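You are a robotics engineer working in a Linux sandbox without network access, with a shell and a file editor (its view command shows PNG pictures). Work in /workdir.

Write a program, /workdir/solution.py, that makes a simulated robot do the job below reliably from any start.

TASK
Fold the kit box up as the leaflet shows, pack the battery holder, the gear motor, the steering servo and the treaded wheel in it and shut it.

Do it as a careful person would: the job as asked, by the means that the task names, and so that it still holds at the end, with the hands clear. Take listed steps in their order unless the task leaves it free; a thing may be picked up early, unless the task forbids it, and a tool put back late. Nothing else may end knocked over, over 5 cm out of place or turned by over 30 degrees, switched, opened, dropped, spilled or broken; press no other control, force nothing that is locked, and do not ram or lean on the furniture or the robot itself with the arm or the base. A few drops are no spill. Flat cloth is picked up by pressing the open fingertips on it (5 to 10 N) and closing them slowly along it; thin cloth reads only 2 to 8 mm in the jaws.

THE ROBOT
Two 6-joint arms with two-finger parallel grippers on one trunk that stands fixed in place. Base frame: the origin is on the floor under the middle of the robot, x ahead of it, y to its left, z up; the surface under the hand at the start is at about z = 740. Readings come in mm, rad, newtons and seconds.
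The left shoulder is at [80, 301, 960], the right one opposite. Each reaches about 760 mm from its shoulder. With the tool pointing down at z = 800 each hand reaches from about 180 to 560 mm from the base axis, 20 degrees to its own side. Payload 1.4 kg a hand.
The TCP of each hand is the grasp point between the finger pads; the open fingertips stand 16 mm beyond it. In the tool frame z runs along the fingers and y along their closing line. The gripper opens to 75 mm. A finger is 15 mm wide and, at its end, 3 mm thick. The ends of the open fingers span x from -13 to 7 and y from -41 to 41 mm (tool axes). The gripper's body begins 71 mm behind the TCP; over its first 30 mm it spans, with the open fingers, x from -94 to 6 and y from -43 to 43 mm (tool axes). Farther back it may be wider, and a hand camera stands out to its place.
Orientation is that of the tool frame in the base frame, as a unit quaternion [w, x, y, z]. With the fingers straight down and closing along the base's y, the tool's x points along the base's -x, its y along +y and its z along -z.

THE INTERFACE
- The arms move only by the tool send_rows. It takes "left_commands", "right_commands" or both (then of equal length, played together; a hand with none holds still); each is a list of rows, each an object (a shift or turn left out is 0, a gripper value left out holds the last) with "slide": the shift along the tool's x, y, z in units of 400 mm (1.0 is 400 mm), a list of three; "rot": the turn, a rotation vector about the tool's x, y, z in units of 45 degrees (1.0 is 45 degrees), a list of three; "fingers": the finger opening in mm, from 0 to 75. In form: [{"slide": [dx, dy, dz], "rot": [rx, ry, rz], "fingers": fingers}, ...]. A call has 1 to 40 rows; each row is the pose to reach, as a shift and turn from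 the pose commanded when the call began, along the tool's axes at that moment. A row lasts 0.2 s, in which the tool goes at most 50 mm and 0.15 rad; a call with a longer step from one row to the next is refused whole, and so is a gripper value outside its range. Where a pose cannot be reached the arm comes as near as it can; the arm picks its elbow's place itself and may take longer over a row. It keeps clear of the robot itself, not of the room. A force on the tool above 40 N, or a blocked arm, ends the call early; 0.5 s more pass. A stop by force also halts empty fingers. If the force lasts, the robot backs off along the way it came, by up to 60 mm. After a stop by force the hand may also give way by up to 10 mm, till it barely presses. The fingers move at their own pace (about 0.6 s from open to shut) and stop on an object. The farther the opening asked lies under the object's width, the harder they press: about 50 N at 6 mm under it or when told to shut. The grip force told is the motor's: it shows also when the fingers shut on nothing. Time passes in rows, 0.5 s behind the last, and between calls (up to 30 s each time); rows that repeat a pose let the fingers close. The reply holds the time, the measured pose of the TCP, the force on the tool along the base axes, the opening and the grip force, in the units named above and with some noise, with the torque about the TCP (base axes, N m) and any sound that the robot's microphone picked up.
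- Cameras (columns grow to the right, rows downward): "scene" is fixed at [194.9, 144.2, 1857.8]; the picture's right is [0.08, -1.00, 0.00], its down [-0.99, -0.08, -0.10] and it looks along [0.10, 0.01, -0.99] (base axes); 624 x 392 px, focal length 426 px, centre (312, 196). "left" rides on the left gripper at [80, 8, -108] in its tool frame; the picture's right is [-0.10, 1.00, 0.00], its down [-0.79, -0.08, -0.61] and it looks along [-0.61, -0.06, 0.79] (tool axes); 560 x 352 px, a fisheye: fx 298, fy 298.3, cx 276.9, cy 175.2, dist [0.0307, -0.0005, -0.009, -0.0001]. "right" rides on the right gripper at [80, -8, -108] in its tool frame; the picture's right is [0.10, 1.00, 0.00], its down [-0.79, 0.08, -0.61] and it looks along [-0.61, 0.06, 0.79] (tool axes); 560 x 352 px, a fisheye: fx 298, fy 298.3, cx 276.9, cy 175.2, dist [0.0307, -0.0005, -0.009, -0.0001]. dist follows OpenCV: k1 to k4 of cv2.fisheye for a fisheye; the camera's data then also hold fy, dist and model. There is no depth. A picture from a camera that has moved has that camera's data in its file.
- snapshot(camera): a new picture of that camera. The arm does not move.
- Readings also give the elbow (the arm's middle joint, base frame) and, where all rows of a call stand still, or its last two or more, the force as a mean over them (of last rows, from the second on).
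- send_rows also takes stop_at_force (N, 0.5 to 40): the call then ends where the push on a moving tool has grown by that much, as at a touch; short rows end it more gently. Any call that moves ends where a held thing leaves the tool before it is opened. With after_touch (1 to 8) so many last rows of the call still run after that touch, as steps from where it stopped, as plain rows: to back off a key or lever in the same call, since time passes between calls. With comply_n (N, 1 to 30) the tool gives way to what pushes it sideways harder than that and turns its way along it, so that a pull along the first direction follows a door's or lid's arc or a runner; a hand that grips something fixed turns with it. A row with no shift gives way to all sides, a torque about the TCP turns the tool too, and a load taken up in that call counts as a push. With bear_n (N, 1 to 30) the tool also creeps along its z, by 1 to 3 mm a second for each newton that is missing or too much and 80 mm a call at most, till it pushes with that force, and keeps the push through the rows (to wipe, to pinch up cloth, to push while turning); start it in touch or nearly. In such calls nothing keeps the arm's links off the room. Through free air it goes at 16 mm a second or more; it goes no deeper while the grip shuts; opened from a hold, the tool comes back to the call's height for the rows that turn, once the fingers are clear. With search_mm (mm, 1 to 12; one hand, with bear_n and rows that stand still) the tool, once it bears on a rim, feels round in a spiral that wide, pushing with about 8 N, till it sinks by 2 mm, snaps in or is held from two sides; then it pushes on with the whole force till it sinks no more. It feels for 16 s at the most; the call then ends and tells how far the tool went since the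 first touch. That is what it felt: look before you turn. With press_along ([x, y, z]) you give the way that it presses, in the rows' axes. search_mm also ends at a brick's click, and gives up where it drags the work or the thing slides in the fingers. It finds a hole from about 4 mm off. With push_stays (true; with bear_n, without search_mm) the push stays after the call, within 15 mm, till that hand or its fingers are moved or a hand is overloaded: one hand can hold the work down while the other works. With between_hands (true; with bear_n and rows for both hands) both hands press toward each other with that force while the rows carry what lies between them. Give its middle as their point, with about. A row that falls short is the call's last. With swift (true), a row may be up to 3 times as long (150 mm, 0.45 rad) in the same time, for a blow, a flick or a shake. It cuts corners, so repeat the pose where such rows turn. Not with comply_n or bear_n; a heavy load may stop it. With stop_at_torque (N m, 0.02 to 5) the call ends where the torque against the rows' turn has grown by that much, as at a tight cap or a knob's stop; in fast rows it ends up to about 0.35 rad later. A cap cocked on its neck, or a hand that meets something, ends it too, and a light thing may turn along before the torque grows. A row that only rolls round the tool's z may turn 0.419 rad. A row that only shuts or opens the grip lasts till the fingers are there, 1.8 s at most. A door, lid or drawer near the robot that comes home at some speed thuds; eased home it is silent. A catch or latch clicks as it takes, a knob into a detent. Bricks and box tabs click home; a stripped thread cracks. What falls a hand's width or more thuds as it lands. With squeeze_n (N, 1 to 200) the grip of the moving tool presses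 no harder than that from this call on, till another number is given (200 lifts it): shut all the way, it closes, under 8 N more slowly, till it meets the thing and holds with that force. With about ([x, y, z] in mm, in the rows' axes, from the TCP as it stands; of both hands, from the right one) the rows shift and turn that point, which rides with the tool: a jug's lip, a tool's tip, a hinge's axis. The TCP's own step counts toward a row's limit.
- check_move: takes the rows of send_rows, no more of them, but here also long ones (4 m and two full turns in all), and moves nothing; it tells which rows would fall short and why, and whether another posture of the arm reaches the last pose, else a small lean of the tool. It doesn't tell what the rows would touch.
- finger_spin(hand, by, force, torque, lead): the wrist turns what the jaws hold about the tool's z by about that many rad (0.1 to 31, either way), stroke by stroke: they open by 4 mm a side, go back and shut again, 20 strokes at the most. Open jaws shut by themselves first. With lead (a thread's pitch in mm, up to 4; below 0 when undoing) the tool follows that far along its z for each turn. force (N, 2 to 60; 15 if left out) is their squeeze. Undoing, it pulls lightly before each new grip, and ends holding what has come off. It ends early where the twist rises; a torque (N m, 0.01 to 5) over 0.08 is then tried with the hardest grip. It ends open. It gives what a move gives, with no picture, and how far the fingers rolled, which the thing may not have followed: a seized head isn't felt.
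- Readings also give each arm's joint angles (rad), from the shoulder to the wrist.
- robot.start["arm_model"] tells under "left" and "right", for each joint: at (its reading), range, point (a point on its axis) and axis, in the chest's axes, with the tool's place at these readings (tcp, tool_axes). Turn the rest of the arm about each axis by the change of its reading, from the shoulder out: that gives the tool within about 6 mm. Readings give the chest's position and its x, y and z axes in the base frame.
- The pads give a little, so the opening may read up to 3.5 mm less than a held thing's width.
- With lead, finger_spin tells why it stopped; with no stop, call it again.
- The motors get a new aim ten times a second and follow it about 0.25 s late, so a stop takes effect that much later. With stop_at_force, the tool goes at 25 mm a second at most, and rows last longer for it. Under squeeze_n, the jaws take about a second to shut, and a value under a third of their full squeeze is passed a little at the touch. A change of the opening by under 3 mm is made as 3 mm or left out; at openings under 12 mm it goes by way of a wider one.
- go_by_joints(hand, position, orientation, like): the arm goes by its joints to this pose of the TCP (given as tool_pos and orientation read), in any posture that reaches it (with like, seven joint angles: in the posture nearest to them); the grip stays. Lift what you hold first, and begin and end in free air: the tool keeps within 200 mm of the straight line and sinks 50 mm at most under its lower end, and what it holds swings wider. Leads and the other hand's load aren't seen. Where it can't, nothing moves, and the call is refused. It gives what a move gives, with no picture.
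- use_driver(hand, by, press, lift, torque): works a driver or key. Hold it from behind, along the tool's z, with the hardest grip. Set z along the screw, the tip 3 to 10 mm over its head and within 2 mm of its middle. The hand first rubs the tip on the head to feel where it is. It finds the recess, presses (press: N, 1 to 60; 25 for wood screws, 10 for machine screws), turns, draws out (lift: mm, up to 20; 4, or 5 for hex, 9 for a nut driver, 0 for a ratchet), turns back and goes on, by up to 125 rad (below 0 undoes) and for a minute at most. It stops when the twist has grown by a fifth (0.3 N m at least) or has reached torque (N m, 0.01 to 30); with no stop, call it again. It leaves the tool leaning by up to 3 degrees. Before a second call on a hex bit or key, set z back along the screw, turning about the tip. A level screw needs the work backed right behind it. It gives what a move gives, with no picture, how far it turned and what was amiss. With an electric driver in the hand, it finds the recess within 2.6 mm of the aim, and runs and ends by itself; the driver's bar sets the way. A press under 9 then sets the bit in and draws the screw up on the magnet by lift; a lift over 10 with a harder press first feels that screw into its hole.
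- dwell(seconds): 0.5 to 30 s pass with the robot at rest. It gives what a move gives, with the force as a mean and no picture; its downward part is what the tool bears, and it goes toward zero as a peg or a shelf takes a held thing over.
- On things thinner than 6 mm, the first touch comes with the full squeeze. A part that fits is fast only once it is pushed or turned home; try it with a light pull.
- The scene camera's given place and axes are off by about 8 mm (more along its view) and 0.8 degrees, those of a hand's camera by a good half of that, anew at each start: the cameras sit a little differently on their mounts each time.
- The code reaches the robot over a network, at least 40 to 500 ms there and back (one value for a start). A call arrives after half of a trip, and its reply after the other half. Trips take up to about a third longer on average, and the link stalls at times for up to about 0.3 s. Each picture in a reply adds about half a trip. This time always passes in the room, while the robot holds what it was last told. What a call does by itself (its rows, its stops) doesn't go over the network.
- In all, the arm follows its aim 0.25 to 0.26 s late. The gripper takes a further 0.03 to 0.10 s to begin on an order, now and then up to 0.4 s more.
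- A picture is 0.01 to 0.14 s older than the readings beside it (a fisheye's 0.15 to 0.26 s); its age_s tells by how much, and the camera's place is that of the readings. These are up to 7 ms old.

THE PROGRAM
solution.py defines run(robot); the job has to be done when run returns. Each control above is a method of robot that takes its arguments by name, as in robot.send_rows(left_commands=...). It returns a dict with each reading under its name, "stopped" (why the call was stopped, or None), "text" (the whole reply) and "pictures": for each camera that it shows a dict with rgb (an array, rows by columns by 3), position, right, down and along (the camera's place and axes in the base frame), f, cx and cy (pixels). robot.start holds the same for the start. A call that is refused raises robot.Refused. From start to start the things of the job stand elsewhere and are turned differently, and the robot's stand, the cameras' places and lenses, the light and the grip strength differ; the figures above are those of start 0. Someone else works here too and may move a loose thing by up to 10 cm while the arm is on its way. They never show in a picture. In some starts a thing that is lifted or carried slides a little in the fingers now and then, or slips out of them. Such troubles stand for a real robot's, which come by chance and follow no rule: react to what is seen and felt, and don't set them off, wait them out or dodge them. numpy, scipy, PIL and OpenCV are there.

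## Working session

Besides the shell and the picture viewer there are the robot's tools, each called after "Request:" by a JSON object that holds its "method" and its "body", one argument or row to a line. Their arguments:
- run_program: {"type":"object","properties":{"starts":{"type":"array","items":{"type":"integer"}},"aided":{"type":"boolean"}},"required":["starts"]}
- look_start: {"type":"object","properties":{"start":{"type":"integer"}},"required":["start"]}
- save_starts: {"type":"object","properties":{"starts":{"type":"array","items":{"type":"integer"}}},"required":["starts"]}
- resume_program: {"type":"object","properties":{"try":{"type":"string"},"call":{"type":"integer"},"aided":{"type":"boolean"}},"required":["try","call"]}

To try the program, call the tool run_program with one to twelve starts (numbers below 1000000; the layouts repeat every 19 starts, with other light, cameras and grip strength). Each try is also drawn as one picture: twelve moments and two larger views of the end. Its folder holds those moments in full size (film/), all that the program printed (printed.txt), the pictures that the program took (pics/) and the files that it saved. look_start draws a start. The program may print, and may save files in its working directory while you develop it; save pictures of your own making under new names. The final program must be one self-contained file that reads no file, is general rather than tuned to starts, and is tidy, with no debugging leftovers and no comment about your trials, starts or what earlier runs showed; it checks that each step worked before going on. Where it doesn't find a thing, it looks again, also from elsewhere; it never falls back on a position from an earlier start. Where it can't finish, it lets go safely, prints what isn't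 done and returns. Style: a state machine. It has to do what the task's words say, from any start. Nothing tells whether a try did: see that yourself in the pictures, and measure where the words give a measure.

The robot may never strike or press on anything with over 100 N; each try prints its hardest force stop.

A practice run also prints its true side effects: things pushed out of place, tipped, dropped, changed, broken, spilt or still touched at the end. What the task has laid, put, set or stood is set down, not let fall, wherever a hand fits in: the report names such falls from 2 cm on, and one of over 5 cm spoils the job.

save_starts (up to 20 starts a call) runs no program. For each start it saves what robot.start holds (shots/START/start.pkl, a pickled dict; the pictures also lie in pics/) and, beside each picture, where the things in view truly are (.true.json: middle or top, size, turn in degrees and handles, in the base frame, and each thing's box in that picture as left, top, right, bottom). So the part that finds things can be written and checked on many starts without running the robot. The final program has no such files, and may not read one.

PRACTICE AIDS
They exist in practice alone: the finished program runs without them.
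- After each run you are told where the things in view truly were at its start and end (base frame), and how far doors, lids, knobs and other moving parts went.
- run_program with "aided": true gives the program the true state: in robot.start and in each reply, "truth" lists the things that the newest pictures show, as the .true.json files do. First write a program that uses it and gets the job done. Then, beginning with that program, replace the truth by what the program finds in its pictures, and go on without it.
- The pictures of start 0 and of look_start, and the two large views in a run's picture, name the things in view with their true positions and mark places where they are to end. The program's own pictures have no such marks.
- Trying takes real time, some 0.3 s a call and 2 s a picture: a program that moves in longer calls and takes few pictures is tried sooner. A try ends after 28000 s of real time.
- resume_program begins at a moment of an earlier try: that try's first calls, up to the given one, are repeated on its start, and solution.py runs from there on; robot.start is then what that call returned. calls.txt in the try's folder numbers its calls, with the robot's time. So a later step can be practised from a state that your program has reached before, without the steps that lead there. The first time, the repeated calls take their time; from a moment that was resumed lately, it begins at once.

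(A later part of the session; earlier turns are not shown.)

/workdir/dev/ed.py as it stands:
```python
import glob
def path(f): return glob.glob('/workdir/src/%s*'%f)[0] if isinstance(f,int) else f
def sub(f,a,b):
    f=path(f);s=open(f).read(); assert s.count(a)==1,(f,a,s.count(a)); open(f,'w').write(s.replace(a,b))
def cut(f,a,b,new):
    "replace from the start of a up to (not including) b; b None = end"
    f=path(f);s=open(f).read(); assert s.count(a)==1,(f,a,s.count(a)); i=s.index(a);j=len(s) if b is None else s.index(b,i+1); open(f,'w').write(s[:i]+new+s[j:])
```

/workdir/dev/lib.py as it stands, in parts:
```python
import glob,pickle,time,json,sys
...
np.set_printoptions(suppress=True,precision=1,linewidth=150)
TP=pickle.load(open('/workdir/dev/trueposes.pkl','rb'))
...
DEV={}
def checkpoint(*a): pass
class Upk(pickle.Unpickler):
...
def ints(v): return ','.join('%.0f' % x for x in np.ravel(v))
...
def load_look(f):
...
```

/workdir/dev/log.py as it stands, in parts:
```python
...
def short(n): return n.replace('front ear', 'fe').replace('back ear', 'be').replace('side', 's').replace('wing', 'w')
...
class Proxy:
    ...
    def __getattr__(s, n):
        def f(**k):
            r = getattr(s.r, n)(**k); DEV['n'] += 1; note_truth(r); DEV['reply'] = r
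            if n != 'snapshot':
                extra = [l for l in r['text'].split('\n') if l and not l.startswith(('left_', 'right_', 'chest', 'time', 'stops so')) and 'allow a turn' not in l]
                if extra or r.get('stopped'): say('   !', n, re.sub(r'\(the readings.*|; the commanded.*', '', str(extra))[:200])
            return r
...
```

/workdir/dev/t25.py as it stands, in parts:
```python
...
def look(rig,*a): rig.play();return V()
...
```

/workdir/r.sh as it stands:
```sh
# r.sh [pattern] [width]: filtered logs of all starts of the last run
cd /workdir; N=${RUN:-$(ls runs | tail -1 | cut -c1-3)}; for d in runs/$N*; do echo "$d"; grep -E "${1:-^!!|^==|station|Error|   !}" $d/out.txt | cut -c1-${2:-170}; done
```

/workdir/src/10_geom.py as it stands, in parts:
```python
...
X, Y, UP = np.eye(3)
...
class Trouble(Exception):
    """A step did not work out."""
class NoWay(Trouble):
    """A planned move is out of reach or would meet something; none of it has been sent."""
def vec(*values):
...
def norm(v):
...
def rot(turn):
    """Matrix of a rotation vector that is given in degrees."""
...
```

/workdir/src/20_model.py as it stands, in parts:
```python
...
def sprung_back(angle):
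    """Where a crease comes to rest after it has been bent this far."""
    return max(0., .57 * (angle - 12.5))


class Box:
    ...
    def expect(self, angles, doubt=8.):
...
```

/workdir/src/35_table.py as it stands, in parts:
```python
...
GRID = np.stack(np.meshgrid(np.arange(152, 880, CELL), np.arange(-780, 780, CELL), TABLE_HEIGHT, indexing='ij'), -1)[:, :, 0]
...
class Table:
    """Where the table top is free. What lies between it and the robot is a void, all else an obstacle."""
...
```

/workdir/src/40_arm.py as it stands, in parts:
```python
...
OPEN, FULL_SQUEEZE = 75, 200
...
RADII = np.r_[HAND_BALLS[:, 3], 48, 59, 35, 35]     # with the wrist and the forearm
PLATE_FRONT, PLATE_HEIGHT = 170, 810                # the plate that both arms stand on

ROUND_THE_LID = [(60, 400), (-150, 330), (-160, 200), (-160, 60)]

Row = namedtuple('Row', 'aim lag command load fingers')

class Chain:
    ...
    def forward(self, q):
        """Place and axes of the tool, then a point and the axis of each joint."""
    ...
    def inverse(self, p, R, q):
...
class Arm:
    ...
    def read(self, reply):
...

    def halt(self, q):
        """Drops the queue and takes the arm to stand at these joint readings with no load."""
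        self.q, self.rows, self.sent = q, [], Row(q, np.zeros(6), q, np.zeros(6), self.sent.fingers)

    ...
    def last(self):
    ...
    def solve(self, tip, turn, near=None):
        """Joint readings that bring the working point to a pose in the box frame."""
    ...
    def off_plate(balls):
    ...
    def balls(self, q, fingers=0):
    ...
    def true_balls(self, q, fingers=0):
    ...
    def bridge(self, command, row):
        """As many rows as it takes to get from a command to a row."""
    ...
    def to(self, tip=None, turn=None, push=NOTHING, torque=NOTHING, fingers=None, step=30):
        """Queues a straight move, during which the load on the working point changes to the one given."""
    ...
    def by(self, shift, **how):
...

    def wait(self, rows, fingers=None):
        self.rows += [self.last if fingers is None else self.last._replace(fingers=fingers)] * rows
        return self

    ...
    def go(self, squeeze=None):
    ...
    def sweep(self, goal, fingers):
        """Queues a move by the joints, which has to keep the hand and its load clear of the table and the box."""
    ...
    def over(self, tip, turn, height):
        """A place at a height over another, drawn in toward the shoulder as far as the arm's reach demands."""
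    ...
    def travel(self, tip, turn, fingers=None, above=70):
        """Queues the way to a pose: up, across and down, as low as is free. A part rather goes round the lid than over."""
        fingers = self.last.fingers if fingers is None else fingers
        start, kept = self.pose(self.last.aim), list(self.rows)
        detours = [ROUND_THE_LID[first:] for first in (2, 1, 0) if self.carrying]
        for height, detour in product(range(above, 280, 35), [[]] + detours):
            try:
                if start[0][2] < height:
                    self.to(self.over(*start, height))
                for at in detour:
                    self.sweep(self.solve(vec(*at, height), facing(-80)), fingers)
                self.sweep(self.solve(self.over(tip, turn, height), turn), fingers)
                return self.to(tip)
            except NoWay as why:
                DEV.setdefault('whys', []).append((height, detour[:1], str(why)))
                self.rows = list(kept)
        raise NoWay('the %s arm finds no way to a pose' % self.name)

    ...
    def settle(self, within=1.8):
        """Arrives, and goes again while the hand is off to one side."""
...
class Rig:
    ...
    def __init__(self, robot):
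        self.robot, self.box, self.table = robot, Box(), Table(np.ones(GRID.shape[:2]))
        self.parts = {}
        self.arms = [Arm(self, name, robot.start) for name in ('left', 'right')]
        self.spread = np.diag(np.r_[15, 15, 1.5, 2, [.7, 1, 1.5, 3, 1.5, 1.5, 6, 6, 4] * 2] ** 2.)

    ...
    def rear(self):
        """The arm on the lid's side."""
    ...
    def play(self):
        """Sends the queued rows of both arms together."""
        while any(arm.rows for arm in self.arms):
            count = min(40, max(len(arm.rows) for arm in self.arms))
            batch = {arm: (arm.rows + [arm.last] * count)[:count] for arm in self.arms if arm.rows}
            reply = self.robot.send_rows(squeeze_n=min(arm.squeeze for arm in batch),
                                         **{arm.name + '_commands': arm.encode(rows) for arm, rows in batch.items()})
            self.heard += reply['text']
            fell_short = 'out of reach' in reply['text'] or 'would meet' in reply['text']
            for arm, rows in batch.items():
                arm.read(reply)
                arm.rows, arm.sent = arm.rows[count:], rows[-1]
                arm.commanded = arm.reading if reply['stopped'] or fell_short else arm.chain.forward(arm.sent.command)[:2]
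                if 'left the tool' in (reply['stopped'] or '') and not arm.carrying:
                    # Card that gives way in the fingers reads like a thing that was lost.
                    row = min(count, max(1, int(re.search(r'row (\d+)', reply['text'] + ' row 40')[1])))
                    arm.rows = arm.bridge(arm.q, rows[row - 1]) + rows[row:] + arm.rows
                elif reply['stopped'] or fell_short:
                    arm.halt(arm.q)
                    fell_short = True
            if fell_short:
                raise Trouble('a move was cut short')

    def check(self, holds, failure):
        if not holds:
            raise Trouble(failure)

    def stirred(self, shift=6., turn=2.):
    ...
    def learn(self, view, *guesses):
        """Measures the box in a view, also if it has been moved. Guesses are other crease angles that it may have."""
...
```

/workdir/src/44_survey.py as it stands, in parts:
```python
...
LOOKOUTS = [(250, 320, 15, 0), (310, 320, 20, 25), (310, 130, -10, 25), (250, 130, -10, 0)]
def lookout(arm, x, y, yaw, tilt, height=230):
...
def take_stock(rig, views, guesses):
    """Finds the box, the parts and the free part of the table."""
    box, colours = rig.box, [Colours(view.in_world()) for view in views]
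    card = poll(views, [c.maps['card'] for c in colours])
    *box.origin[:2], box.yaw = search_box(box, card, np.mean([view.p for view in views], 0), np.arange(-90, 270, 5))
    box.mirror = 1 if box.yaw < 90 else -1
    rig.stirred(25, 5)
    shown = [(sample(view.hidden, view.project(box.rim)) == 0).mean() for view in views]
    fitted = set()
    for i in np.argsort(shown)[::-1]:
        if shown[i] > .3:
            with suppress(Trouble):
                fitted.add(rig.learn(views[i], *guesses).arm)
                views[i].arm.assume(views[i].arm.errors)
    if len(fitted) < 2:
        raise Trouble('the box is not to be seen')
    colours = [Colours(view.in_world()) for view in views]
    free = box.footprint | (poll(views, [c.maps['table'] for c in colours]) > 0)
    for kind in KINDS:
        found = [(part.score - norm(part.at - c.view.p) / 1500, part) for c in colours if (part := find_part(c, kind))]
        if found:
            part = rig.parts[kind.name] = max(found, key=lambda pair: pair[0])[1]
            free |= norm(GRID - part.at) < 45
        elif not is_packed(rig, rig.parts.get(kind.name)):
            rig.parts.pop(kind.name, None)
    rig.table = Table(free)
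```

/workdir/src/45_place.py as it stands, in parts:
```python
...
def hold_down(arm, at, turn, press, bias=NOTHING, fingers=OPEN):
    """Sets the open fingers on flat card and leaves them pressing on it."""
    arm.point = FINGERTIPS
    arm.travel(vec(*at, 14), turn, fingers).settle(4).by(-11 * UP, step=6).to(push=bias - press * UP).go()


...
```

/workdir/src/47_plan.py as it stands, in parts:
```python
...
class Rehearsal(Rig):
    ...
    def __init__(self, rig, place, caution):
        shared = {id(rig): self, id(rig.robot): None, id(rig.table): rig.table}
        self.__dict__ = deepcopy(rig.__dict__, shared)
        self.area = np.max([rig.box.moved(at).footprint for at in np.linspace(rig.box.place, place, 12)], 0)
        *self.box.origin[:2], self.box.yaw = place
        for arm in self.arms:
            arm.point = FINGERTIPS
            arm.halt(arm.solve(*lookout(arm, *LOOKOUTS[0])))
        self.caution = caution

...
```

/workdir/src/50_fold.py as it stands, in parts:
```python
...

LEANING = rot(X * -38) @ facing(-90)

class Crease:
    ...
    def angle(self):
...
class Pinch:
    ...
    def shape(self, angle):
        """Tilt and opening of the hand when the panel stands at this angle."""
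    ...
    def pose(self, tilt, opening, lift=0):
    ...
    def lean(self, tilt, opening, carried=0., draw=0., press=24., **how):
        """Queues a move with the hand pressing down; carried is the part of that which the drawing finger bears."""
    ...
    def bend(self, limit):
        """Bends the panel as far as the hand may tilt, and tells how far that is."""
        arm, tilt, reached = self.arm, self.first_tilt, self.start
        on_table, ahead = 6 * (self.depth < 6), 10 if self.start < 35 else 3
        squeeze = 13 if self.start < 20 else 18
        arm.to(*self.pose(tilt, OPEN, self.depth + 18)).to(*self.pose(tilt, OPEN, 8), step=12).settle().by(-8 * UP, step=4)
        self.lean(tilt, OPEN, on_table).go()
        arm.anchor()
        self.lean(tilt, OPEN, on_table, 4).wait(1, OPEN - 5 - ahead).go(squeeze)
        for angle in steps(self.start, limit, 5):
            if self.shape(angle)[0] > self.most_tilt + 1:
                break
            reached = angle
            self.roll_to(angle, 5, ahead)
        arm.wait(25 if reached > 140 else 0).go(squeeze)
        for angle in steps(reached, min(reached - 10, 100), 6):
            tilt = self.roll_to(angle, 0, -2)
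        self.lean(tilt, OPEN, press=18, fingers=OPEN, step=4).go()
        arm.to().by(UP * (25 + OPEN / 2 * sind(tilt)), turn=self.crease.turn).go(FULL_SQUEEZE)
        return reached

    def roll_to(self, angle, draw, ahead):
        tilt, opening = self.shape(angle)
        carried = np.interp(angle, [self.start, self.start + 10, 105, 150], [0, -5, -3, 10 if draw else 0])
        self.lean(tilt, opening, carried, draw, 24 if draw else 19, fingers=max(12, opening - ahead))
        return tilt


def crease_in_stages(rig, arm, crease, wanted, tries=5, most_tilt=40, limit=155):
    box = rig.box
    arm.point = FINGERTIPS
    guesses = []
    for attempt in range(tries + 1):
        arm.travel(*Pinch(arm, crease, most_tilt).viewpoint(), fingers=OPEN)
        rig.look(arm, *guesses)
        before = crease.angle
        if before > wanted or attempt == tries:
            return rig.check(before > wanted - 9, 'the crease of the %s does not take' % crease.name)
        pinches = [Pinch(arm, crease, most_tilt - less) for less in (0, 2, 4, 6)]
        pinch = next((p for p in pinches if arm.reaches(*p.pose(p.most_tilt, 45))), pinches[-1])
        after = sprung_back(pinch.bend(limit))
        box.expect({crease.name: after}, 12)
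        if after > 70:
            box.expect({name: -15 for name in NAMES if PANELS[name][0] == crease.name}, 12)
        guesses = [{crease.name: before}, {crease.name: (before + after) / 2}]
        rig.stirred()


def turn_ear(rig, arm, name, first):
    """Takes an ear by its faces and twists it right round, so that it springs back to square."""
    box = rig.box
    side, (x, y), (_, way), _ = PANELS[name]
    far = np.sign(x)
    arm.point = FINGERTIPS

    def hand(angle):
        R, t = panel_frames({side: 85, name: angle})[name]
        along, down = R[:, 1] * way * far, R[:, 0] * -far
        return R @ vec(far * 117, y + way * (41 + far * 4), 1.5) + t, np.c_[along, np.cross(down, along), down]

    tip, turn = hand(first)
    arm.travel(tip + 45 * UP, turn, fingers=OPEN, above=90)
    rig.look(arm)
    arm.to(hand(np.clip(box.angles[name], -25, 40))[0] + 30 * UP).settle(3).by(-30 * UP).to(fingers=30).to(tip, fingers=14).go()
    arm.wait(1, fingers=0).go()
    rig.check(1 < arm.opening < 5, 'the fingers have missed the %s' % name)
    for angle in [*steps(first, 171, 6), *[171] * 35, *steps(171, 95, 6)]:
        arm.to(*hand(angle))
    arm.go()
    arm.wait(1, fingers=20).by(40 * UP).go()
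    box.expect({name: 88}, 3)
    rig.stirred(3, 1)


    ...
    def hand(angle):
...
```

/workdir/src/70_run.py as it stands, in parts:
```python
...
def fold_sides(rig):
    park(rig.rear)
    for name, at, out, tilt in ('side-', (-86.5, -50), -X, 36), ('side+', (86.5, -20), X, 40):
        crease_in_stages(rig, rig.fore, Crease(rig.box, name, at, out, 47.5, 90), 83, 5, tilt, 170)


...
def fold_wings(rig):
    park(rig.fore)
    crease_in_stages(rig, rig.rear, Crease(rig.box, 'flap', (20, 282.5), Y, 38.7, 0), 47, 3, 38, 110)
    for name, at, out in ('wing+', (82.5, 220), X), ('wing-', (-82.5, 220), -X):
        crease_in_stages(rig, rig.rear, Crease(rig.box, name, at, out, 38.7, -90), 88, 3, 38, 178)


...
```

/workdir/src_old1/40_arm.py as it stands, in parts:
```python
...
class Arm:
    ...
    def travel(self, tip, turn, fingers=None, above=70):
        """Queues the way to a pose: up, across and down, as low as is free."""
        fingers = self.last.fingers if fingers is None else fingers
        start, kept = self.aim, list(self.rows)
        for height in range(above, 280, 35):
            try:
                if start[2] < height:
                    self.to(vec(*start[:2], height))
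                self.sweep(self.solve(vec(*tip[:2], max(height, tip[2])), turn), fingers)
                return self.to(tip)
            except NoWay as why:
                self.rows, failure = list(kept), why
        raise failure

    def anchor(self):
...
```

```bash
cd /workdir && f() { grep -v -E "stops so far: 1(, the hardest at 40 N)?'\]|take_stock|park" runs/088_start$1/out.txt | sed -n "/^.$2 /,/^.$3 /p" | sed -E 's/ [bf]e[-+][ =][-0-9~()]*//g; s/crease_in_stages//; s/\(the readings.*//' | cut -c1-130; }; f 21 67 70; grep -E "^ *(68|69|70) " runs/088_start21/calls.txt | cut -c1-100; echo; f 22 108 122; for s in 9 24 36; do echo $s; grep -E "bend.*s[-+]=1[0-9][0-9]" runs/088_start$s/out.txt | sed -E 's/ [bf]e[-+][ =][-0-9~()]*//g'; done
```

```text
L67 r  172/1.00/-92 d-1,0,1 r0,0,-0 boxerr1,2,1 s- 24~2(22)
#68 r bend -98,-50,10 e-1,0,0 r0,0,0 F0,-1,-0 o75 
   ! send_rows ['stops so far: 1, the hardest at 40 N', 'stopped in row 4 (right hand): the force on the tool passed its limit at 
#69 r bend -99,-50,3 e0,0,0 r0,0,0 F0,0,0 o75 
!! TROUBLE fold_sides a move was cut short ['fold_sides', '', 'bend', 'go'] 
#70 r let_go -99,-50,3 e0,0,-0 r0,0,-0 F1,1,-2 o74 
68 146.7 s send_rows
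69 148.2 s send_rows
70 149.2 s send_rows

#108 r  114,-20,48 e0,1,0 r0,0,-0 F2,0,-1 o75 
L109 r  162/0.98/250 d0,-1,-1 r0,0,0 boxerr0,-8,0 s+ 25~2(22)
#110 r bend 98,-20,10 e0,0,-1 r0,0,-0 F0,1,-1 o75 
#111 r bend 98,-20,3 e-2,1,-4 r0,0,0 F-2,-1,-26 o75 
#112 r bend 98,-20,3 e-6,-1,-1 r0,1,-0 F-2,1,-27 o69/16 
*113 r bend 79,-20,19 e-12,-5,-10 r0,3,-0 F-4,1,-28 o38 s+=103
*114 r bend 91,-20,24 e-1,-3,0 r-1,0,-0 F1,1,-22 o74 s+=51
#115 r bend 91,-20,71 e-1,-1,-2 r0,0,0 F3,1,0 o75 
#116 r  114,-20,61 e0,1,0 r0,0,0 F1,0,0 o75 
L117 r  159/0.91/286 d1,0,-1 r0,0,-0 boxerr0,-8,0 s+ 52~2(51)
#118 r bend 88,-20,16 e-1,0,-2 r0,0,-0 F-1,0,-1 o75 
#119 r bend 88,-20,8 e-3,1,-3 r0,1,-0 F2,2,-24 o75 
#120 r bend 88,-20,8 e-6,-1,-2 r0,1,0 F-1,-1,-27 o68 
   ! send_rows ['stopped in row 28 (right hand): the held thing left the tool; the commanded pose is now the measured one']
*122 r bend 58,-20,5 e2,-3,-5 r0,0,0 F-6,1,-24 o10 box=369,-156,741,1,0 s+=95
9
*95 r bend -60,-50,5 e1,2,10 r1,0,-0 F2,-1,-31 o16/16 s-=135
*104 r bend -49,-50,5 e0,0,4 r0,0,-0 F4,0,-26 o20/5 s-=162
*122 r bend 78,-20,19 e-15,-5,-10 r-1,3,-1 F-3,0,-29 o36 s+=109
*131 r bend 57,-20,5 e0,-5,2 r-2,-1,-0 F0,0,-27 o15/15 s+=134
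*140 r bend 49,-20,6 e1,-4,2 r-2,-1,-0 F-1,1,-26 o17/8 s+=154
24
*81 l bend -59,-50,5 e2,1,9 r0,0,-0 F1,0,-30 o16/18 s-=135
*90 l bend -49,-50,5 e0,0,5 r0,0,-0 F3,0,-24 o21/4 s-=161
*108 l bend 78,-20,19 e-14,2,-12 r0,4,0 F-2,-2,-29 o36 s+=106
*118 l bend 58,-20,5 e-4,-2,2 r-1,1,0 F1,-1,-29 o15/19 s+=136
*127 l bend 48,-20,6 e-2,-1,-0 r-1,0,-0 F-3,-1,-26 o18/5 s+=162
36
*122 r bend -52,-50,5 e-2,-1,7 r0,1,-0 F3,-1,-27 o19/8 s-=158
*153 r bend 60,-20,5 e5,-2,-7 r-1,0,-0 F-4,0,-24 o13/7 s+=123
*162 r bend 51,-20,5 e10,-3,-0 r-2,-1,-1 F-2,-1,-26 o18/15 s+=140
*171 r bend 46,-20,6 e8,-2,1 r-1,-1,-0 F-3,-1,-26 o19/11 s+=151
```

```bash
cd /workdir && cat > f.sh <<'E'
# f.sh start from to [run]: log lines of calls from..to
cd /workdir; N=${4:-$(ls runs | tail -1 | cut -c1-3)}; grep -v -E "stops so far: 1(, the hardest at 40 N)?'\]|take_stock|park" runs/${N}_start$1/out.txt | awk -v a=$2 -v b=$3 '/^[#*L][0-9]/{n=substr($1,2)+0} n>=a&&n<=b' | grep -E "${G:-.}" | sed -E 's/ (inner|top) (8[0-9]|9[0-9])~2.[0-9]*.//g; s/ [bf]e[-+] 8[6-9]~3.9[0-9].//g; s/crease_in_stages//; s/\(the readings.*//' | cut -c1-${W:-140}
E
sh r.sh "station" | tr '\n' ' ' | sed 's/station//g; s/runs/\n/g'; echo; G='^[^#]|hold' sh f.sh 36 172 190; G='^[^#]' sh f.sh 36 305 330
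```

```text
/088_start21  386,-170,3 4  389,-167,2 4 
/088_start22  386,-170,3 4  338,-170,3 1 
/088_start24  386,170,177 4  390,177,175 3  391,179,176 2  389,181,176 1  392,90,177 3  382,106,173 2 
/088_start29  386,-170,3 4 !! TROUBLE fold_sides the battery holder does not stay where it is ['bring_to_', 'lay_aside', 'move_part']   386,-170,3 4 
/088_start36  398,-170,3 4  386,-170,3 3  350,-170,3 3  352,-174,3 2  352,-178,3 1 
/088_start9  386,-170,3 4  361,-172,2 3  361,-177,1 2  360,-178,1 1  392,-90,3 3  385,-105,5 2 
*172 r bend 68,-20,22 e6,-1,1 r-1,0,-0 F2,-1,-24 o74 be+=-18 fe+=-17 s+=89
L175 r  165/0.95/166 d1,0,-0 r0,0,0 boxerr-1,10,0 be- -15~12(-33) s+ 90~2(89) fe+ -21~6(-17) be+ -15~12(-18)
station 386,-170,3 3
L177 l drag 110/0.89/3 d0,3,0 r0,0,-0 boxerr0,9,0 be- 0~2(-33) fe+ -21~6(-17) be+ -20~5(-18)
L179 r drag 260/0.86/-153 d1,1,-1 r0,0,0 boxerr-1,8,0 be- 0~2(-33) fe+ -21~6(-17) be+ -20~5(-18)
*181 l drag -46,261,73 e0,1,-0 r1,0,0 F0,-1,-0 o75 box=402,-182,742,2,0
L182 r drag 277/0.90/-197 d-13,2,-1 r0,0,0 boxerr-3,10,1 be- 0~2(-33) fe+ -22~5(-17) be+ -20~5(-18)
== CP 182 fold_front_ears
L184 r  254/0.85/-208 d2,4,0 r0,0,0 boxerr-4,8,1 be- 0~2(-33) fe+ -19~2(-17) be+ -20~5(-18)
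*190 r bend -25,-134,22 e2,0,-0 r-1,0,0 F3,5,-27 o55/6 inner=47 top=11
*305 r follow -25,-66,42 e0,3,1 r1,0,-1 F-3,3,-3 o40/2 front=91 inner=27 top=66
*306 r follow -25,-68,32 e0,2,0 r0,0,-1 F1,2,-4 o34 fe+=94 fe-=94 inner=30 s+=89 s-=89 top=89
*307 r follow -25,-72,18 e0,0,6 r0,0,-0 F3,1,-6 o26/3 inner=50 top=98
*308 r roll_front -25,-74,19 e3,-6,6 r-1,-1,-0 F-4,0,-6 o8/55 fe+=90 fe-=90 inner=114 top=66
*310 r seat_tabs -25,-74,19 e3,-6,4 r-1,-1,0 F1,0,-12 o9/16 inner=105 top=76
*311 r seat_tabs -25,-74,19 e3,-6,1 r-1,-1,0 F1,0,-17 o9/16 inner=100 top=81
L316 r inspect 248/0.91/-134 d1,1,1 r0,0,-0 boxerr-3,10,-0 be- 2~2(-33)
station 352,-178,3 1
== CP 316 fold_back_ears
L320 r turn_ear 119/0.91/28 d-1,1,1 r-1,0,-1 boxerr-2,9,-0 be- 2~2(-33)
*324 r turn_ear -77,113,33 e8,2,4 r0,-2,-1 F1,1,-1 o14 be-=-18
!! TROUBLE fold_back_ears the fingers have missed the back ear- ['fold_back_ears', 'fold_ears', 'turn_ear', 'check'] 
    t 
```

```bash
cd /workdir; G='hold|!|^L|station|let_go' sh f.sh 36 191 200; G='.' sh f.sh 36 320 326; python3 dev/mo.py b 2 1 0 runs/088_start36/look320r.png runs/088_start36/st_r.png runs/088_start22/look126r.png runs/088_start22/look117r.png
```

```text
L194 r  263/0.83/-227 d1,0,-0 r0,0,-0 boxerr-5,8,1 be- 0~2(-33) be+ -20~5(-18) inner 21~2(19)
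#195 l hold_down 0,150,14 e0,2,-1 r0,0,0 F0,0,-1 o75 
   ! send_rows ['stops so far: 1', 'stopped in row 6 (left hand): the arm was blocked (hand on something outside); the commanded pose is now
#196 l hold_down 1,150,7 e0,0,0 r0,0,0 F1,0,-3 o75 
!! TROUBLE fold_front_ears a move was cut short ['fold_front_ears', 'fold_ears', 'hold_down', 'go'] 
#197 r let_go -25,-163,44 e-3,2,-1 r1,0,0 F1,-1,-0 o75 
#198 r let_go -25,-163,44 e-3,2,-1 r1,0,0 F2,0,0 o75 
#199 r let_go -25,-163,63 e4,1,3 r0,-1,0 F-2,0,2 o75 
#200 r let_go -25,-163,83 e2,2,4 r0,-1,0 F2,0,2 o75 
L320 r turn_ear 119/0.91/28 d-1,1,1 r-1,0,-1 boxerr-2,9,-0 be- 2~2(-33)
#321 r turn_ear -88,115,62 e6,-8,-1 r-2,-3,-0 F0,0,-1 o75 
#322 r turn_ear -88,115,62 e8,-5,2 r-2,-3,-0 F1,1,-0 o75 
#323 r turn_ear -88,115,62 e8,-4,2 r-2,-3,-0 F0,0,-0 o75 
*324 r turn_ear -77,113,33 e8,2,4 r0,-2,-1 F1,1,-1 o14 be-=-18
#325 r turn_ear -77,113,33 e8,-3,1 r-1,-2,-1 F1,1,-0 o0/42 
!! TROUBLE fold_back_ears the fingers have missed the back ear- ['fold_back_ears', 'fold_ears', 'turn_ear', 'check'] 
    t 
```

View /workdir/view/b.png

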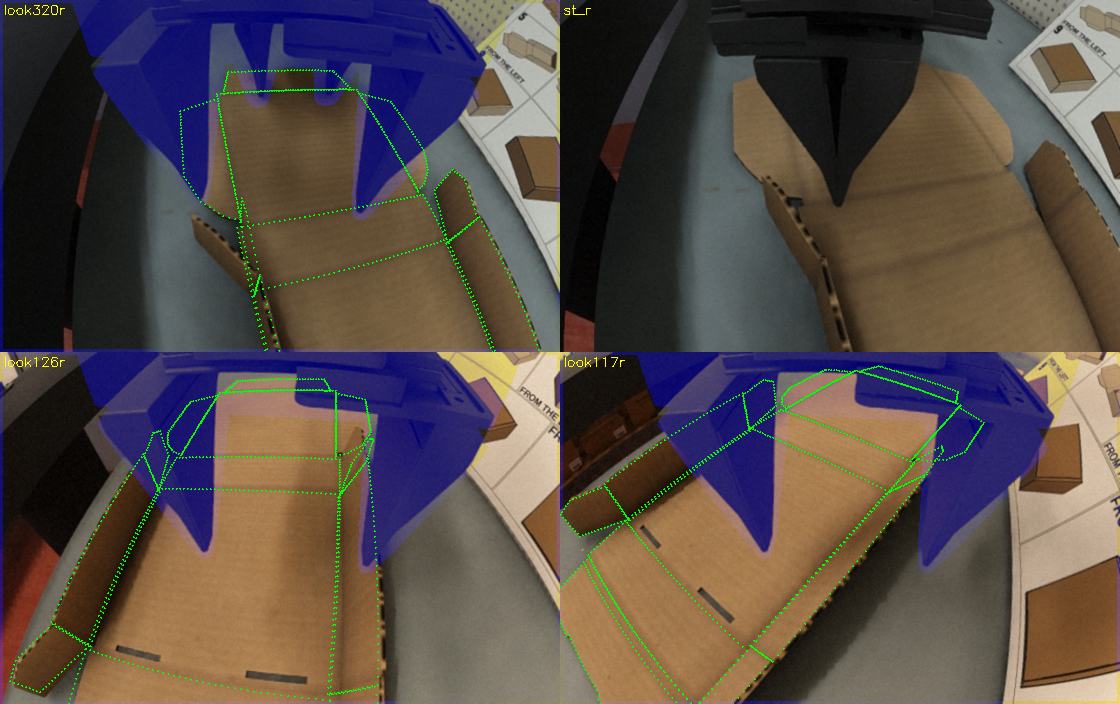

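```bash
cd /workdir && export OMP_NUM_THREADS=1 OPENBLAS_NUM_THREADS=1; grep -o "motor=[-0-9,]*" runs/088_start36/out.txt | tail -1; grep -h "hold_down 0,150,3" runs/088*/out.txt; cat > /tmp/t.py <<'E'
exec(open('/workdir/dev/lib.py').read())
np.set_printoptions(precision=2)
rig,view,g,T,who=load_look('runs/088_start36/L194.pkl');a=rig.rear
q=a.solve(vec(0,150,3),LEANING);print(a.errors, a.true_balls(q,75)[:,2]-RADII-740, a.true_balls(q)[8])
rig,view,g,T,who=load_look('runs/088_start36/L320.pkl');a=rig.fore;print(rig.rear.errors)
R=a.pose(view.q)[1];q=a.solve(vec(-88,115,62),R);print(np.degrees(q),np.degrees(a.chain.limits).T,a.off_plate(a.balls(q,75)),a.errors)
b=a.balls(q,75);print(norm(np.maximum([b[:,0]-PLATE_FRONT,abs(b[:,2]-PLATE_HEIGHT)-20],0).T)-RADII)
o=rig.rear.balls(rig.rear.q,75);print((norm(b[:,None]-o)-RADII[:,None]-RADII).min())
E
python3 /tmp/t.py; grep -h -E "turn_ear -(7|8|9|10)[0-9],11[0-9],[36]" runs/088_start{9,24}/out.txt
```

```text
motor=474,431,750,18,1
#154 r hold_down 0,150,3 e-6,6,-5 r2,1,1 F-4,3,-23 o75 
#246 l hold_down 0,150,3 e-4,12,-6 r2,0,0 F2,-2,-28 o75 
#157 l hold_down 0,150,3 e-5,7,-6 r2,1,0 F0,0,-27 o75 
[ 0.24 -0.67  0.89 -4.37  2.64 -3.33 -1.34 -1.84 -0.39] [ -5.65  -5.65  29.1   29.1   92.98  92.98  63.92  63.92  16.61  61.53 106.18 136.14 174.64 241.59 284.53] [384.89 127.07 778.61]
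[ 0.33 -0.7   1.3  -4.86  2.74 -3.39 -1.21 -1.57 -0.45]
[ 56.76  21.38 118.03  34.8   95.96 -15.51] [[-148.  -88.    2.  -88.    2. -118.]
 [ 173.  118.  175.   88.  178.  118.]] 24.867753060685352 [ 0.82 -0.34  1.46  1.74  1.89  0.33  1.18  1.6   0.65]
[ 38.22 112.62  24.87 104.56  69.99 118.56  64.12 104.33  76.51  96.88 108.11 135.78 179.24 233.37 267.6 ]
69.58923007797547
#230 r turn_ear -105,112,61 e0,1,0 r0,0,-0 F-2,-1,0 o74 
*231 r turn_ear -77,113,33 e-4,5,-0 r1,1,-0 F2,1,-0 o12 be-=5 box=365,-179,742,1,0 s-=88
*232 r turn_ear -77,113,33 e-1,3,-0 r1,1,0 F0,2,-0 o2/52 be-=19 box=358,-180,744,0,1
#225 l turn_ear -105,112,61 e0,0,-1 r0,0,0 F-2,-2,0 o75 
*226 l turn_ear -77,113,33 e-3,6,0 r1,1,0 F2,1,-1 o14 be-=4 s-=89
*227 l turn_ear -77,113,33 e0,5,0 r1,1,0 F0,1,0 o2/58 be-=19 box=387,185,743,177,1
```

```bash
cd /workdir && awk '/^[#*L][0-9]/{n=substr($1,2)+0} n>=200&&n<=320' runs/088_start36/out.txt | grep -E " r (park|inspect|turn_ear|lift_front|roll_front|drag|crease_in|seat)" | grep -v ^L | cut -c1-62 | awk 'NR%2' | tail -22
```

```text
#209 r park -154,-140,230 e-9,-3,-6 r0,-1,-0 F1,-1,-0 o75 
#221 r park -85,47,230 e-8,-11,-2 r-1,-1,-1 F0,0,-0 o75 
#225 r park -154,-140,230 e-9,-1,-2 r0,0,-0 F1,0,0 o75 
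#231 r drag -30,-35,3 e5,-2,4 r-1,0,-0 F0,1,-13 o0/38 
#236 r drag -30,-35,73 e2,-1,1 r-1,-1,-0 F2,0,-0 o75 
#239 r drag -66,-27,73 e2,-4,2 r-1,-1,-0 F0,1,2 o75 
#247 r turn_ear -81,-114,78 e-1,0,-6 r1,0,-0 F0,0,-2 o75 
*250 r turn_ear -81,-114,33 e3,0,-4 r0,0,-1 F2,0,-1 o14 fe-=8
*254 r turn_ear -52,-75,35 e4,0,0 r-1,0,-0 F3,0,0 o2/55 box=35
#256 r turn_ear 80,-122,78 e2,-1,10 r-1,-1,0 F-1,0,-1 o75 
*259 r turn_ear 80,-122,33 e4,-1,3 r-1,0,0 F-3,-1,1 o14 fe+=2
*263 r turn_ear 45,-74,36 e-3,1,3 r0,1,0 F0,0,1 o2/54 fe+=95 s
#267 r inspect -15,-46,150 e-2,-3,3 r-1,-1,-0 F-2,1,0 o75 
#272 r lift_front -20,-164,37 e4,2,2 r1,0,1 F1,-1,-2 o75 
#274 r lift_front -20,-164,37 e5,0,1 r1,0,0 F0,0,0 o75 
#301 r roll_front -25,-104,43 e1,-4,0 r0,0,-0 F0,-1,-1 o75 
#309 r seat_tabs -25,-74,19 e3,-6,6 r-1,-1,-0 F-1,0,-5 o9/13 
*311 r seat_tabs -25,-74,19 e3,-6,1 r-1,-1,0 F1,0,-17 o9/16 in
#315 r inspect -15,-45,150 e-4,-5,5 r-1,-1,-1 F0,1,0 o75 
```

```bash
cd /workdir; for s in 36 22; do grep -n "left the tool" runs/088_start$s/out.txt | cut -c1-20; grep -n -E "^[#*][0-9]+ l (park|drag)" runs/088_start$s/out.txt | cut -c1-60 | sed -n '7,15p'; done; grep -h -B1 -A3 "would meet" runs/088_start24/out.txt | cut -c1-150;  G=let_go sh f.sh 24 380 410
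```

```text
115:   ! send_rows [
74:#74 l drag 0,260,73 e1,0,1 r0,0,-0 F3,0,-0 o73 
78:#78 l drag 0,260,3 e0,0,-1 r0,0,0 F0,-1,-12 o0/35 
80:*79 l drag -25,60,73 e0,1,-0 r0,0,0 F-1,1,1 o75 box=394,-
83:#81 l drag 0,260,73 e1,2,0 r0,0,0 F-2,0,-1 o75 
87:#85 l drag 0,260,3 e2,1,-2 r1,0,-0 F0,0,-12 o0/42 
89:*86 l drag 2,155,73 e0,1,2 r0,0,0 F-1,1,0 o75 box=405,-18
93:#88 l park -128,501,230 e-3,1,1 r0,0,-0 F-2,0,-0 o75 
178:#176 l drag 0,260,73 e-3,-1,-2 r0,0,-0 F3,-1,-1 o75 
182:#180 l drag 0,260,3 e1,0,6 r0,0,0 F2,-1,-15 o0/43 
122:   ! send_rows [
60:#60 l drag 0,260,3 e-1,0,3 r0,0,0 F1,0,-13 o0/42 
62:*61 l drag -36,220,73 e1,-2,0 r0,0,0 F0,0,0 o75 box=376,-
66:#63 l park -119,487,230 e2,0,1 r0,0,0 F0,1,-1 o75 
135:#133 l park -132,297,230 e3,-3,-1 r0,0,0 F1,-1,0 o75 
136:#135 l park -72,295,230 e0,0,-1 r1,0,0 F-3,2,-1 o75 
137:#137 l park -68,485,230 e0,3,-1 r0,0,-0 F-2,1,-1 o75 
138:#139 l park -128,487,230 e0,-1,-1 r0,0,0 F1,0,1 o75 
169:#167 l drag 0,260,73 e1,-2,4 r0,0,0 F2,-1,0 o75 
173:#171 l drag 0,260,3 e0,0,-2 r0,0,0 F1,1,-9 o0/37 
#409 r pick_up 180,401,11 e-1,0,-2 r0,0,0 F0,-1,-1 o49/28 
   ! send_rows ["right hand out of reach, approached as far as the arm can: row 17 (row 17: the arm would meet the robot's body; short by 6.0 mm and 0
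*410 r put_down -145,327,115 e0,0,0 r0,0,0 F-1,1,0 o49/28 wheel=199,-203,855,164,11
!! TROUBLE pack a move was cut short ['pack', 'pack_part', 'move_part', 'put_down'] 
#411 l let_go -160,-198,230 e0,0,2 r0,0,0 F-2,1,-1 o75 
```

```bash
cd /workdir && export OMP_NUM_THREADS=1 OPENBLAS_NUM_THREADS=1; grep "part battery" runs/088_start29/out.txt | cut -c23-; python3 - <<'E'
import sys; sys.path.insert(0,'dev')
from ed import *
cut(40,"            self.heard += reply['text']","    def check(self",'''            self.heard += reply['text']
            for arm, rows in batch.items():
                arm.rows, arm.sent = arm.rows[count:], rows[-1]
                arm.commanded = arm.chain.forward(arm.sent.command)[:2]
            for arm in self.arms:
                arm.read(reply)
                if reply['stopped'] or arm.name + ' hand out of reach' in reply['text']:
                    arm.commanded = arm.reading
            if 'left the tool' in (reply['stopped'] or '') and not any(arm.carrying for arm in self.arms):
                # Card that gives way in the fingers reads like a thing that was lost, so the move is taken up again.
                done = np.clip(int(re.search(r'row (\\d+)', reply['text'] + ' row 40')[1]), 1, count) - 1
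                for arm in self.arms:
                    rows = batch.get(arm, [arm.sent] * count)[done:]
                    arm.rows = arm.bridge(arm.q, rows[0]) + rows[1:] + arm.rows
            elif reply['stopped'] or 'out of reach' in reply['text']:
                for arm in self.arms:
                    arm.halt(arm.q, arm.chain.inverse(*arm.commanded, arm.q))
                raise Trouble('a move was cut short')

''')
sub(40,'''    def halt(self, q):
        """Drops the queue and takes the arm to stand at these joint readings with no load."""
        self.q, self.rows, self.sent = q, [], Row(q, np.zeros(6), q, np.zeros(6), self.sent.fingers)''',
'''    def halt(self, q, command):
        """Drops the queue and takes the arm to stand at these joint readings with no load wanted."""
        self.q, self.rows, self.sent = q, [], Row(q, np.zeros(6), command, np.zeros(6), self.sent.fingers)''')
sub(47,"            arm.halt(arm.solve(*lookout(arm, *LOOKOUTS[0])))","            rest = arm.solve(*lookout(arm, *LOOKOUTS[0]))\n            arm.halt(rest, rest)")
sub(40,"""
ROUND_THE_LID = [(60, 400), (-150, 330), (-160, 200), (-160, 60)]
""","")
cut(40,'''        """Queues the way to a pose: up''',"        raise NoWay('the %s arm finds no way",'''        """Queues the way to a pose: up, across and down, as low as is free."""
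        fingers = self.last.fingers if fingers is None else fingers
        start, kept = self.pose(self.last.aim), list(self.rows)
        for height in range(above, 280, 35):
            try:
                if start[0][2] < height:
                    self.to(self.over(*start, height))
                self.sweep(self.solve(self.over(tip, turn, height), turn), fingers)
                return self.to(tip)
            except NoWay as why:
                DEV.setdefault('whys', []).append((height, str(why)))
                self.rows = list(kept)
''')
sub(44,"    rig.table = Table(free)","    rig.free |= free\n    rig.table = Table(rig.free)")
sub(40,"        self.parts = {}\n","        self.parts, self.free = {}, np.zeros(GRID.shape[:2], 'u1')\n")
sub(20,"    return max(0., .57 * (angle - 12.5))","    return np.interp(angle, [12.5, 103, 133, 172], [0, 51, 75, 102])")
sub(40,"    def wait(self, rows",'''    def touch_down(self, height):
        """Queues a gentle landing from this height, which also finds a surface that lies a little lower."""
        return self.by(-height * UP, step=4).to(push=-1.5 * UP).to(push=-3 * UP).to(push=-5 * UP).wait(1)

    def wait(self, rows''')
sub(45,".settle(4).by(-11 * UP, step=6).to(",".settle(4).touch_down(11).to(")
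sub(50,".settle().by(-8 * UP, step=4)",".settle().touch_down(8)")
sub(50,"""        arm.wait(25 if reached > 140 else 0).go(squeeze)
""","""        arm.wait(25 if reached > 125 else 0).go(squeeze)
        self.roll_to(reached, 0, ahead)
        arm.wait(2)
""")
sub(50,"24 if draw else 19","24 if draw else 14")
sub(50,"self.lean(tilt, OPEN, press=18,","self.lean(tilt, OPEN, press=14,")
sub(50,"tries=5, most_tilt=40, limit=155):\n    box","tries=5, most_tilt=40, limits=(128, 156)):\n    \"\"\"Pinches till the panel rests at the wanted angle. The first limit holds while it is low and the lever short.\"\"\"\n    box")
sub(50,"pinch.bend(limit)","pinch.bend(limits[int(before > 62)])")
sub(70,"83, 5, tilt, 170)","83, 6, tilt)")
sub(70,"47, 3, 38, 110)","47, 3, 38, (110, 110))")
sub(70,"88, 3, 38, 178)","88, 5, 38, (178, 178))")
sub(50,"""    rig.look(arm)
    arm.to(hand(np.clip""","""    box.expect({name: box.angles[name]})
    rig.look(arm, {name: -35}, {name: -10}, {name: 25})
    arm.to(hand(np.clip""")
sub(50,"if after > 70:","if after > 80:")
sub(50,"LEANING = rot(X * -38)","LEANING = rot(X * -34)")
E
cat > dev/t31.py <<'E'
# offline re-run of logged looks: t31.py glob
exec(open('/workdir/dev/lib.py').read())
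from multiprocessing import Pool
def one(f):
    rig,view,g,T,who=load_look(f);d0=dict(rig.box.doubt);t0=view.arm.pose(view.q)[0]
    try: rig.learn(view,*g)
    except Trouble: pass
    fit=rig.seen[1];bad=['%s %.0f~%.0f(%.0f)'%(n,a,fit.doubt[n],T[n][0]) for n,a in fit.angles.items() if d0.get(n,0)>4 and n in T and abs(a-T[n][0])>max(6,2.5*fit.doubt[n])]
    return f[5:-4],who,fit.agreeing,round(fit.share,2),round(fit.cost),ints(view.arm.pose(view.q)[0]-t0),bad
if __name__=='__main__':
    t=time.time()
    with Pool(2) as P: R=P.map(one,sorted(f for a in sys.argv[1:] for f in glob.glob(a)))
    for r in R:
        if r[3]<.75 or r[6]: print(*r)
    print(len(R),'mean share %.3f cost %.1f, %.0fs'%(np.mean([r[3] for r in R]),np.mean([r[4] for r in R]),time.time()-t))
E
python3 dev/t31.py 'runs/088*/L*.pkl'
```

```text
 654,-185 moved 23,19,0 -4 91 right (165, 45)
 633,-200 moved -21,-15,0 -3 101 right (150, 40)
 640,-199 moved 7,1,0 2 99 right (165, 40)
 645,-199 moved 4,-1,0 -1 83 right (165, 40)
 612,-238 moved -32,-39,0 -4 71 right (165, 45)
 640,-194 moved 9,8,0 -7 99 right (150, 32)
 641,-194 moved 1,0,0 -1 92 right (150, 32)
088_start22/L099 crease_in_stages 207 0.9 -87 -2,-1,-0 ['back ear- -13~2(-32)']
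088_start22/L126 crease_in_stages 51 0.25 174 0,0,0 []
088_start24/L152 crease_in_stages 269 0.94 -208 1,2,-0 ['inner 27~2(20)']
088_start24/L190 crease_top 162 0.66 -4 1,-0,2 []
088_start29/L130 crease_in_stages 185 0.91 -100 0,-0,1 ['back ear- -15~2(-21)']
088_start36/L177 drag 110 0.89 3 -0,3,0 ['back ear- 0~2(-33)']
088_start36/L284 crease_top 164 0.66 -14 -1,2,1 []
173 mean share 0.954 cost -76.7, 37s
```

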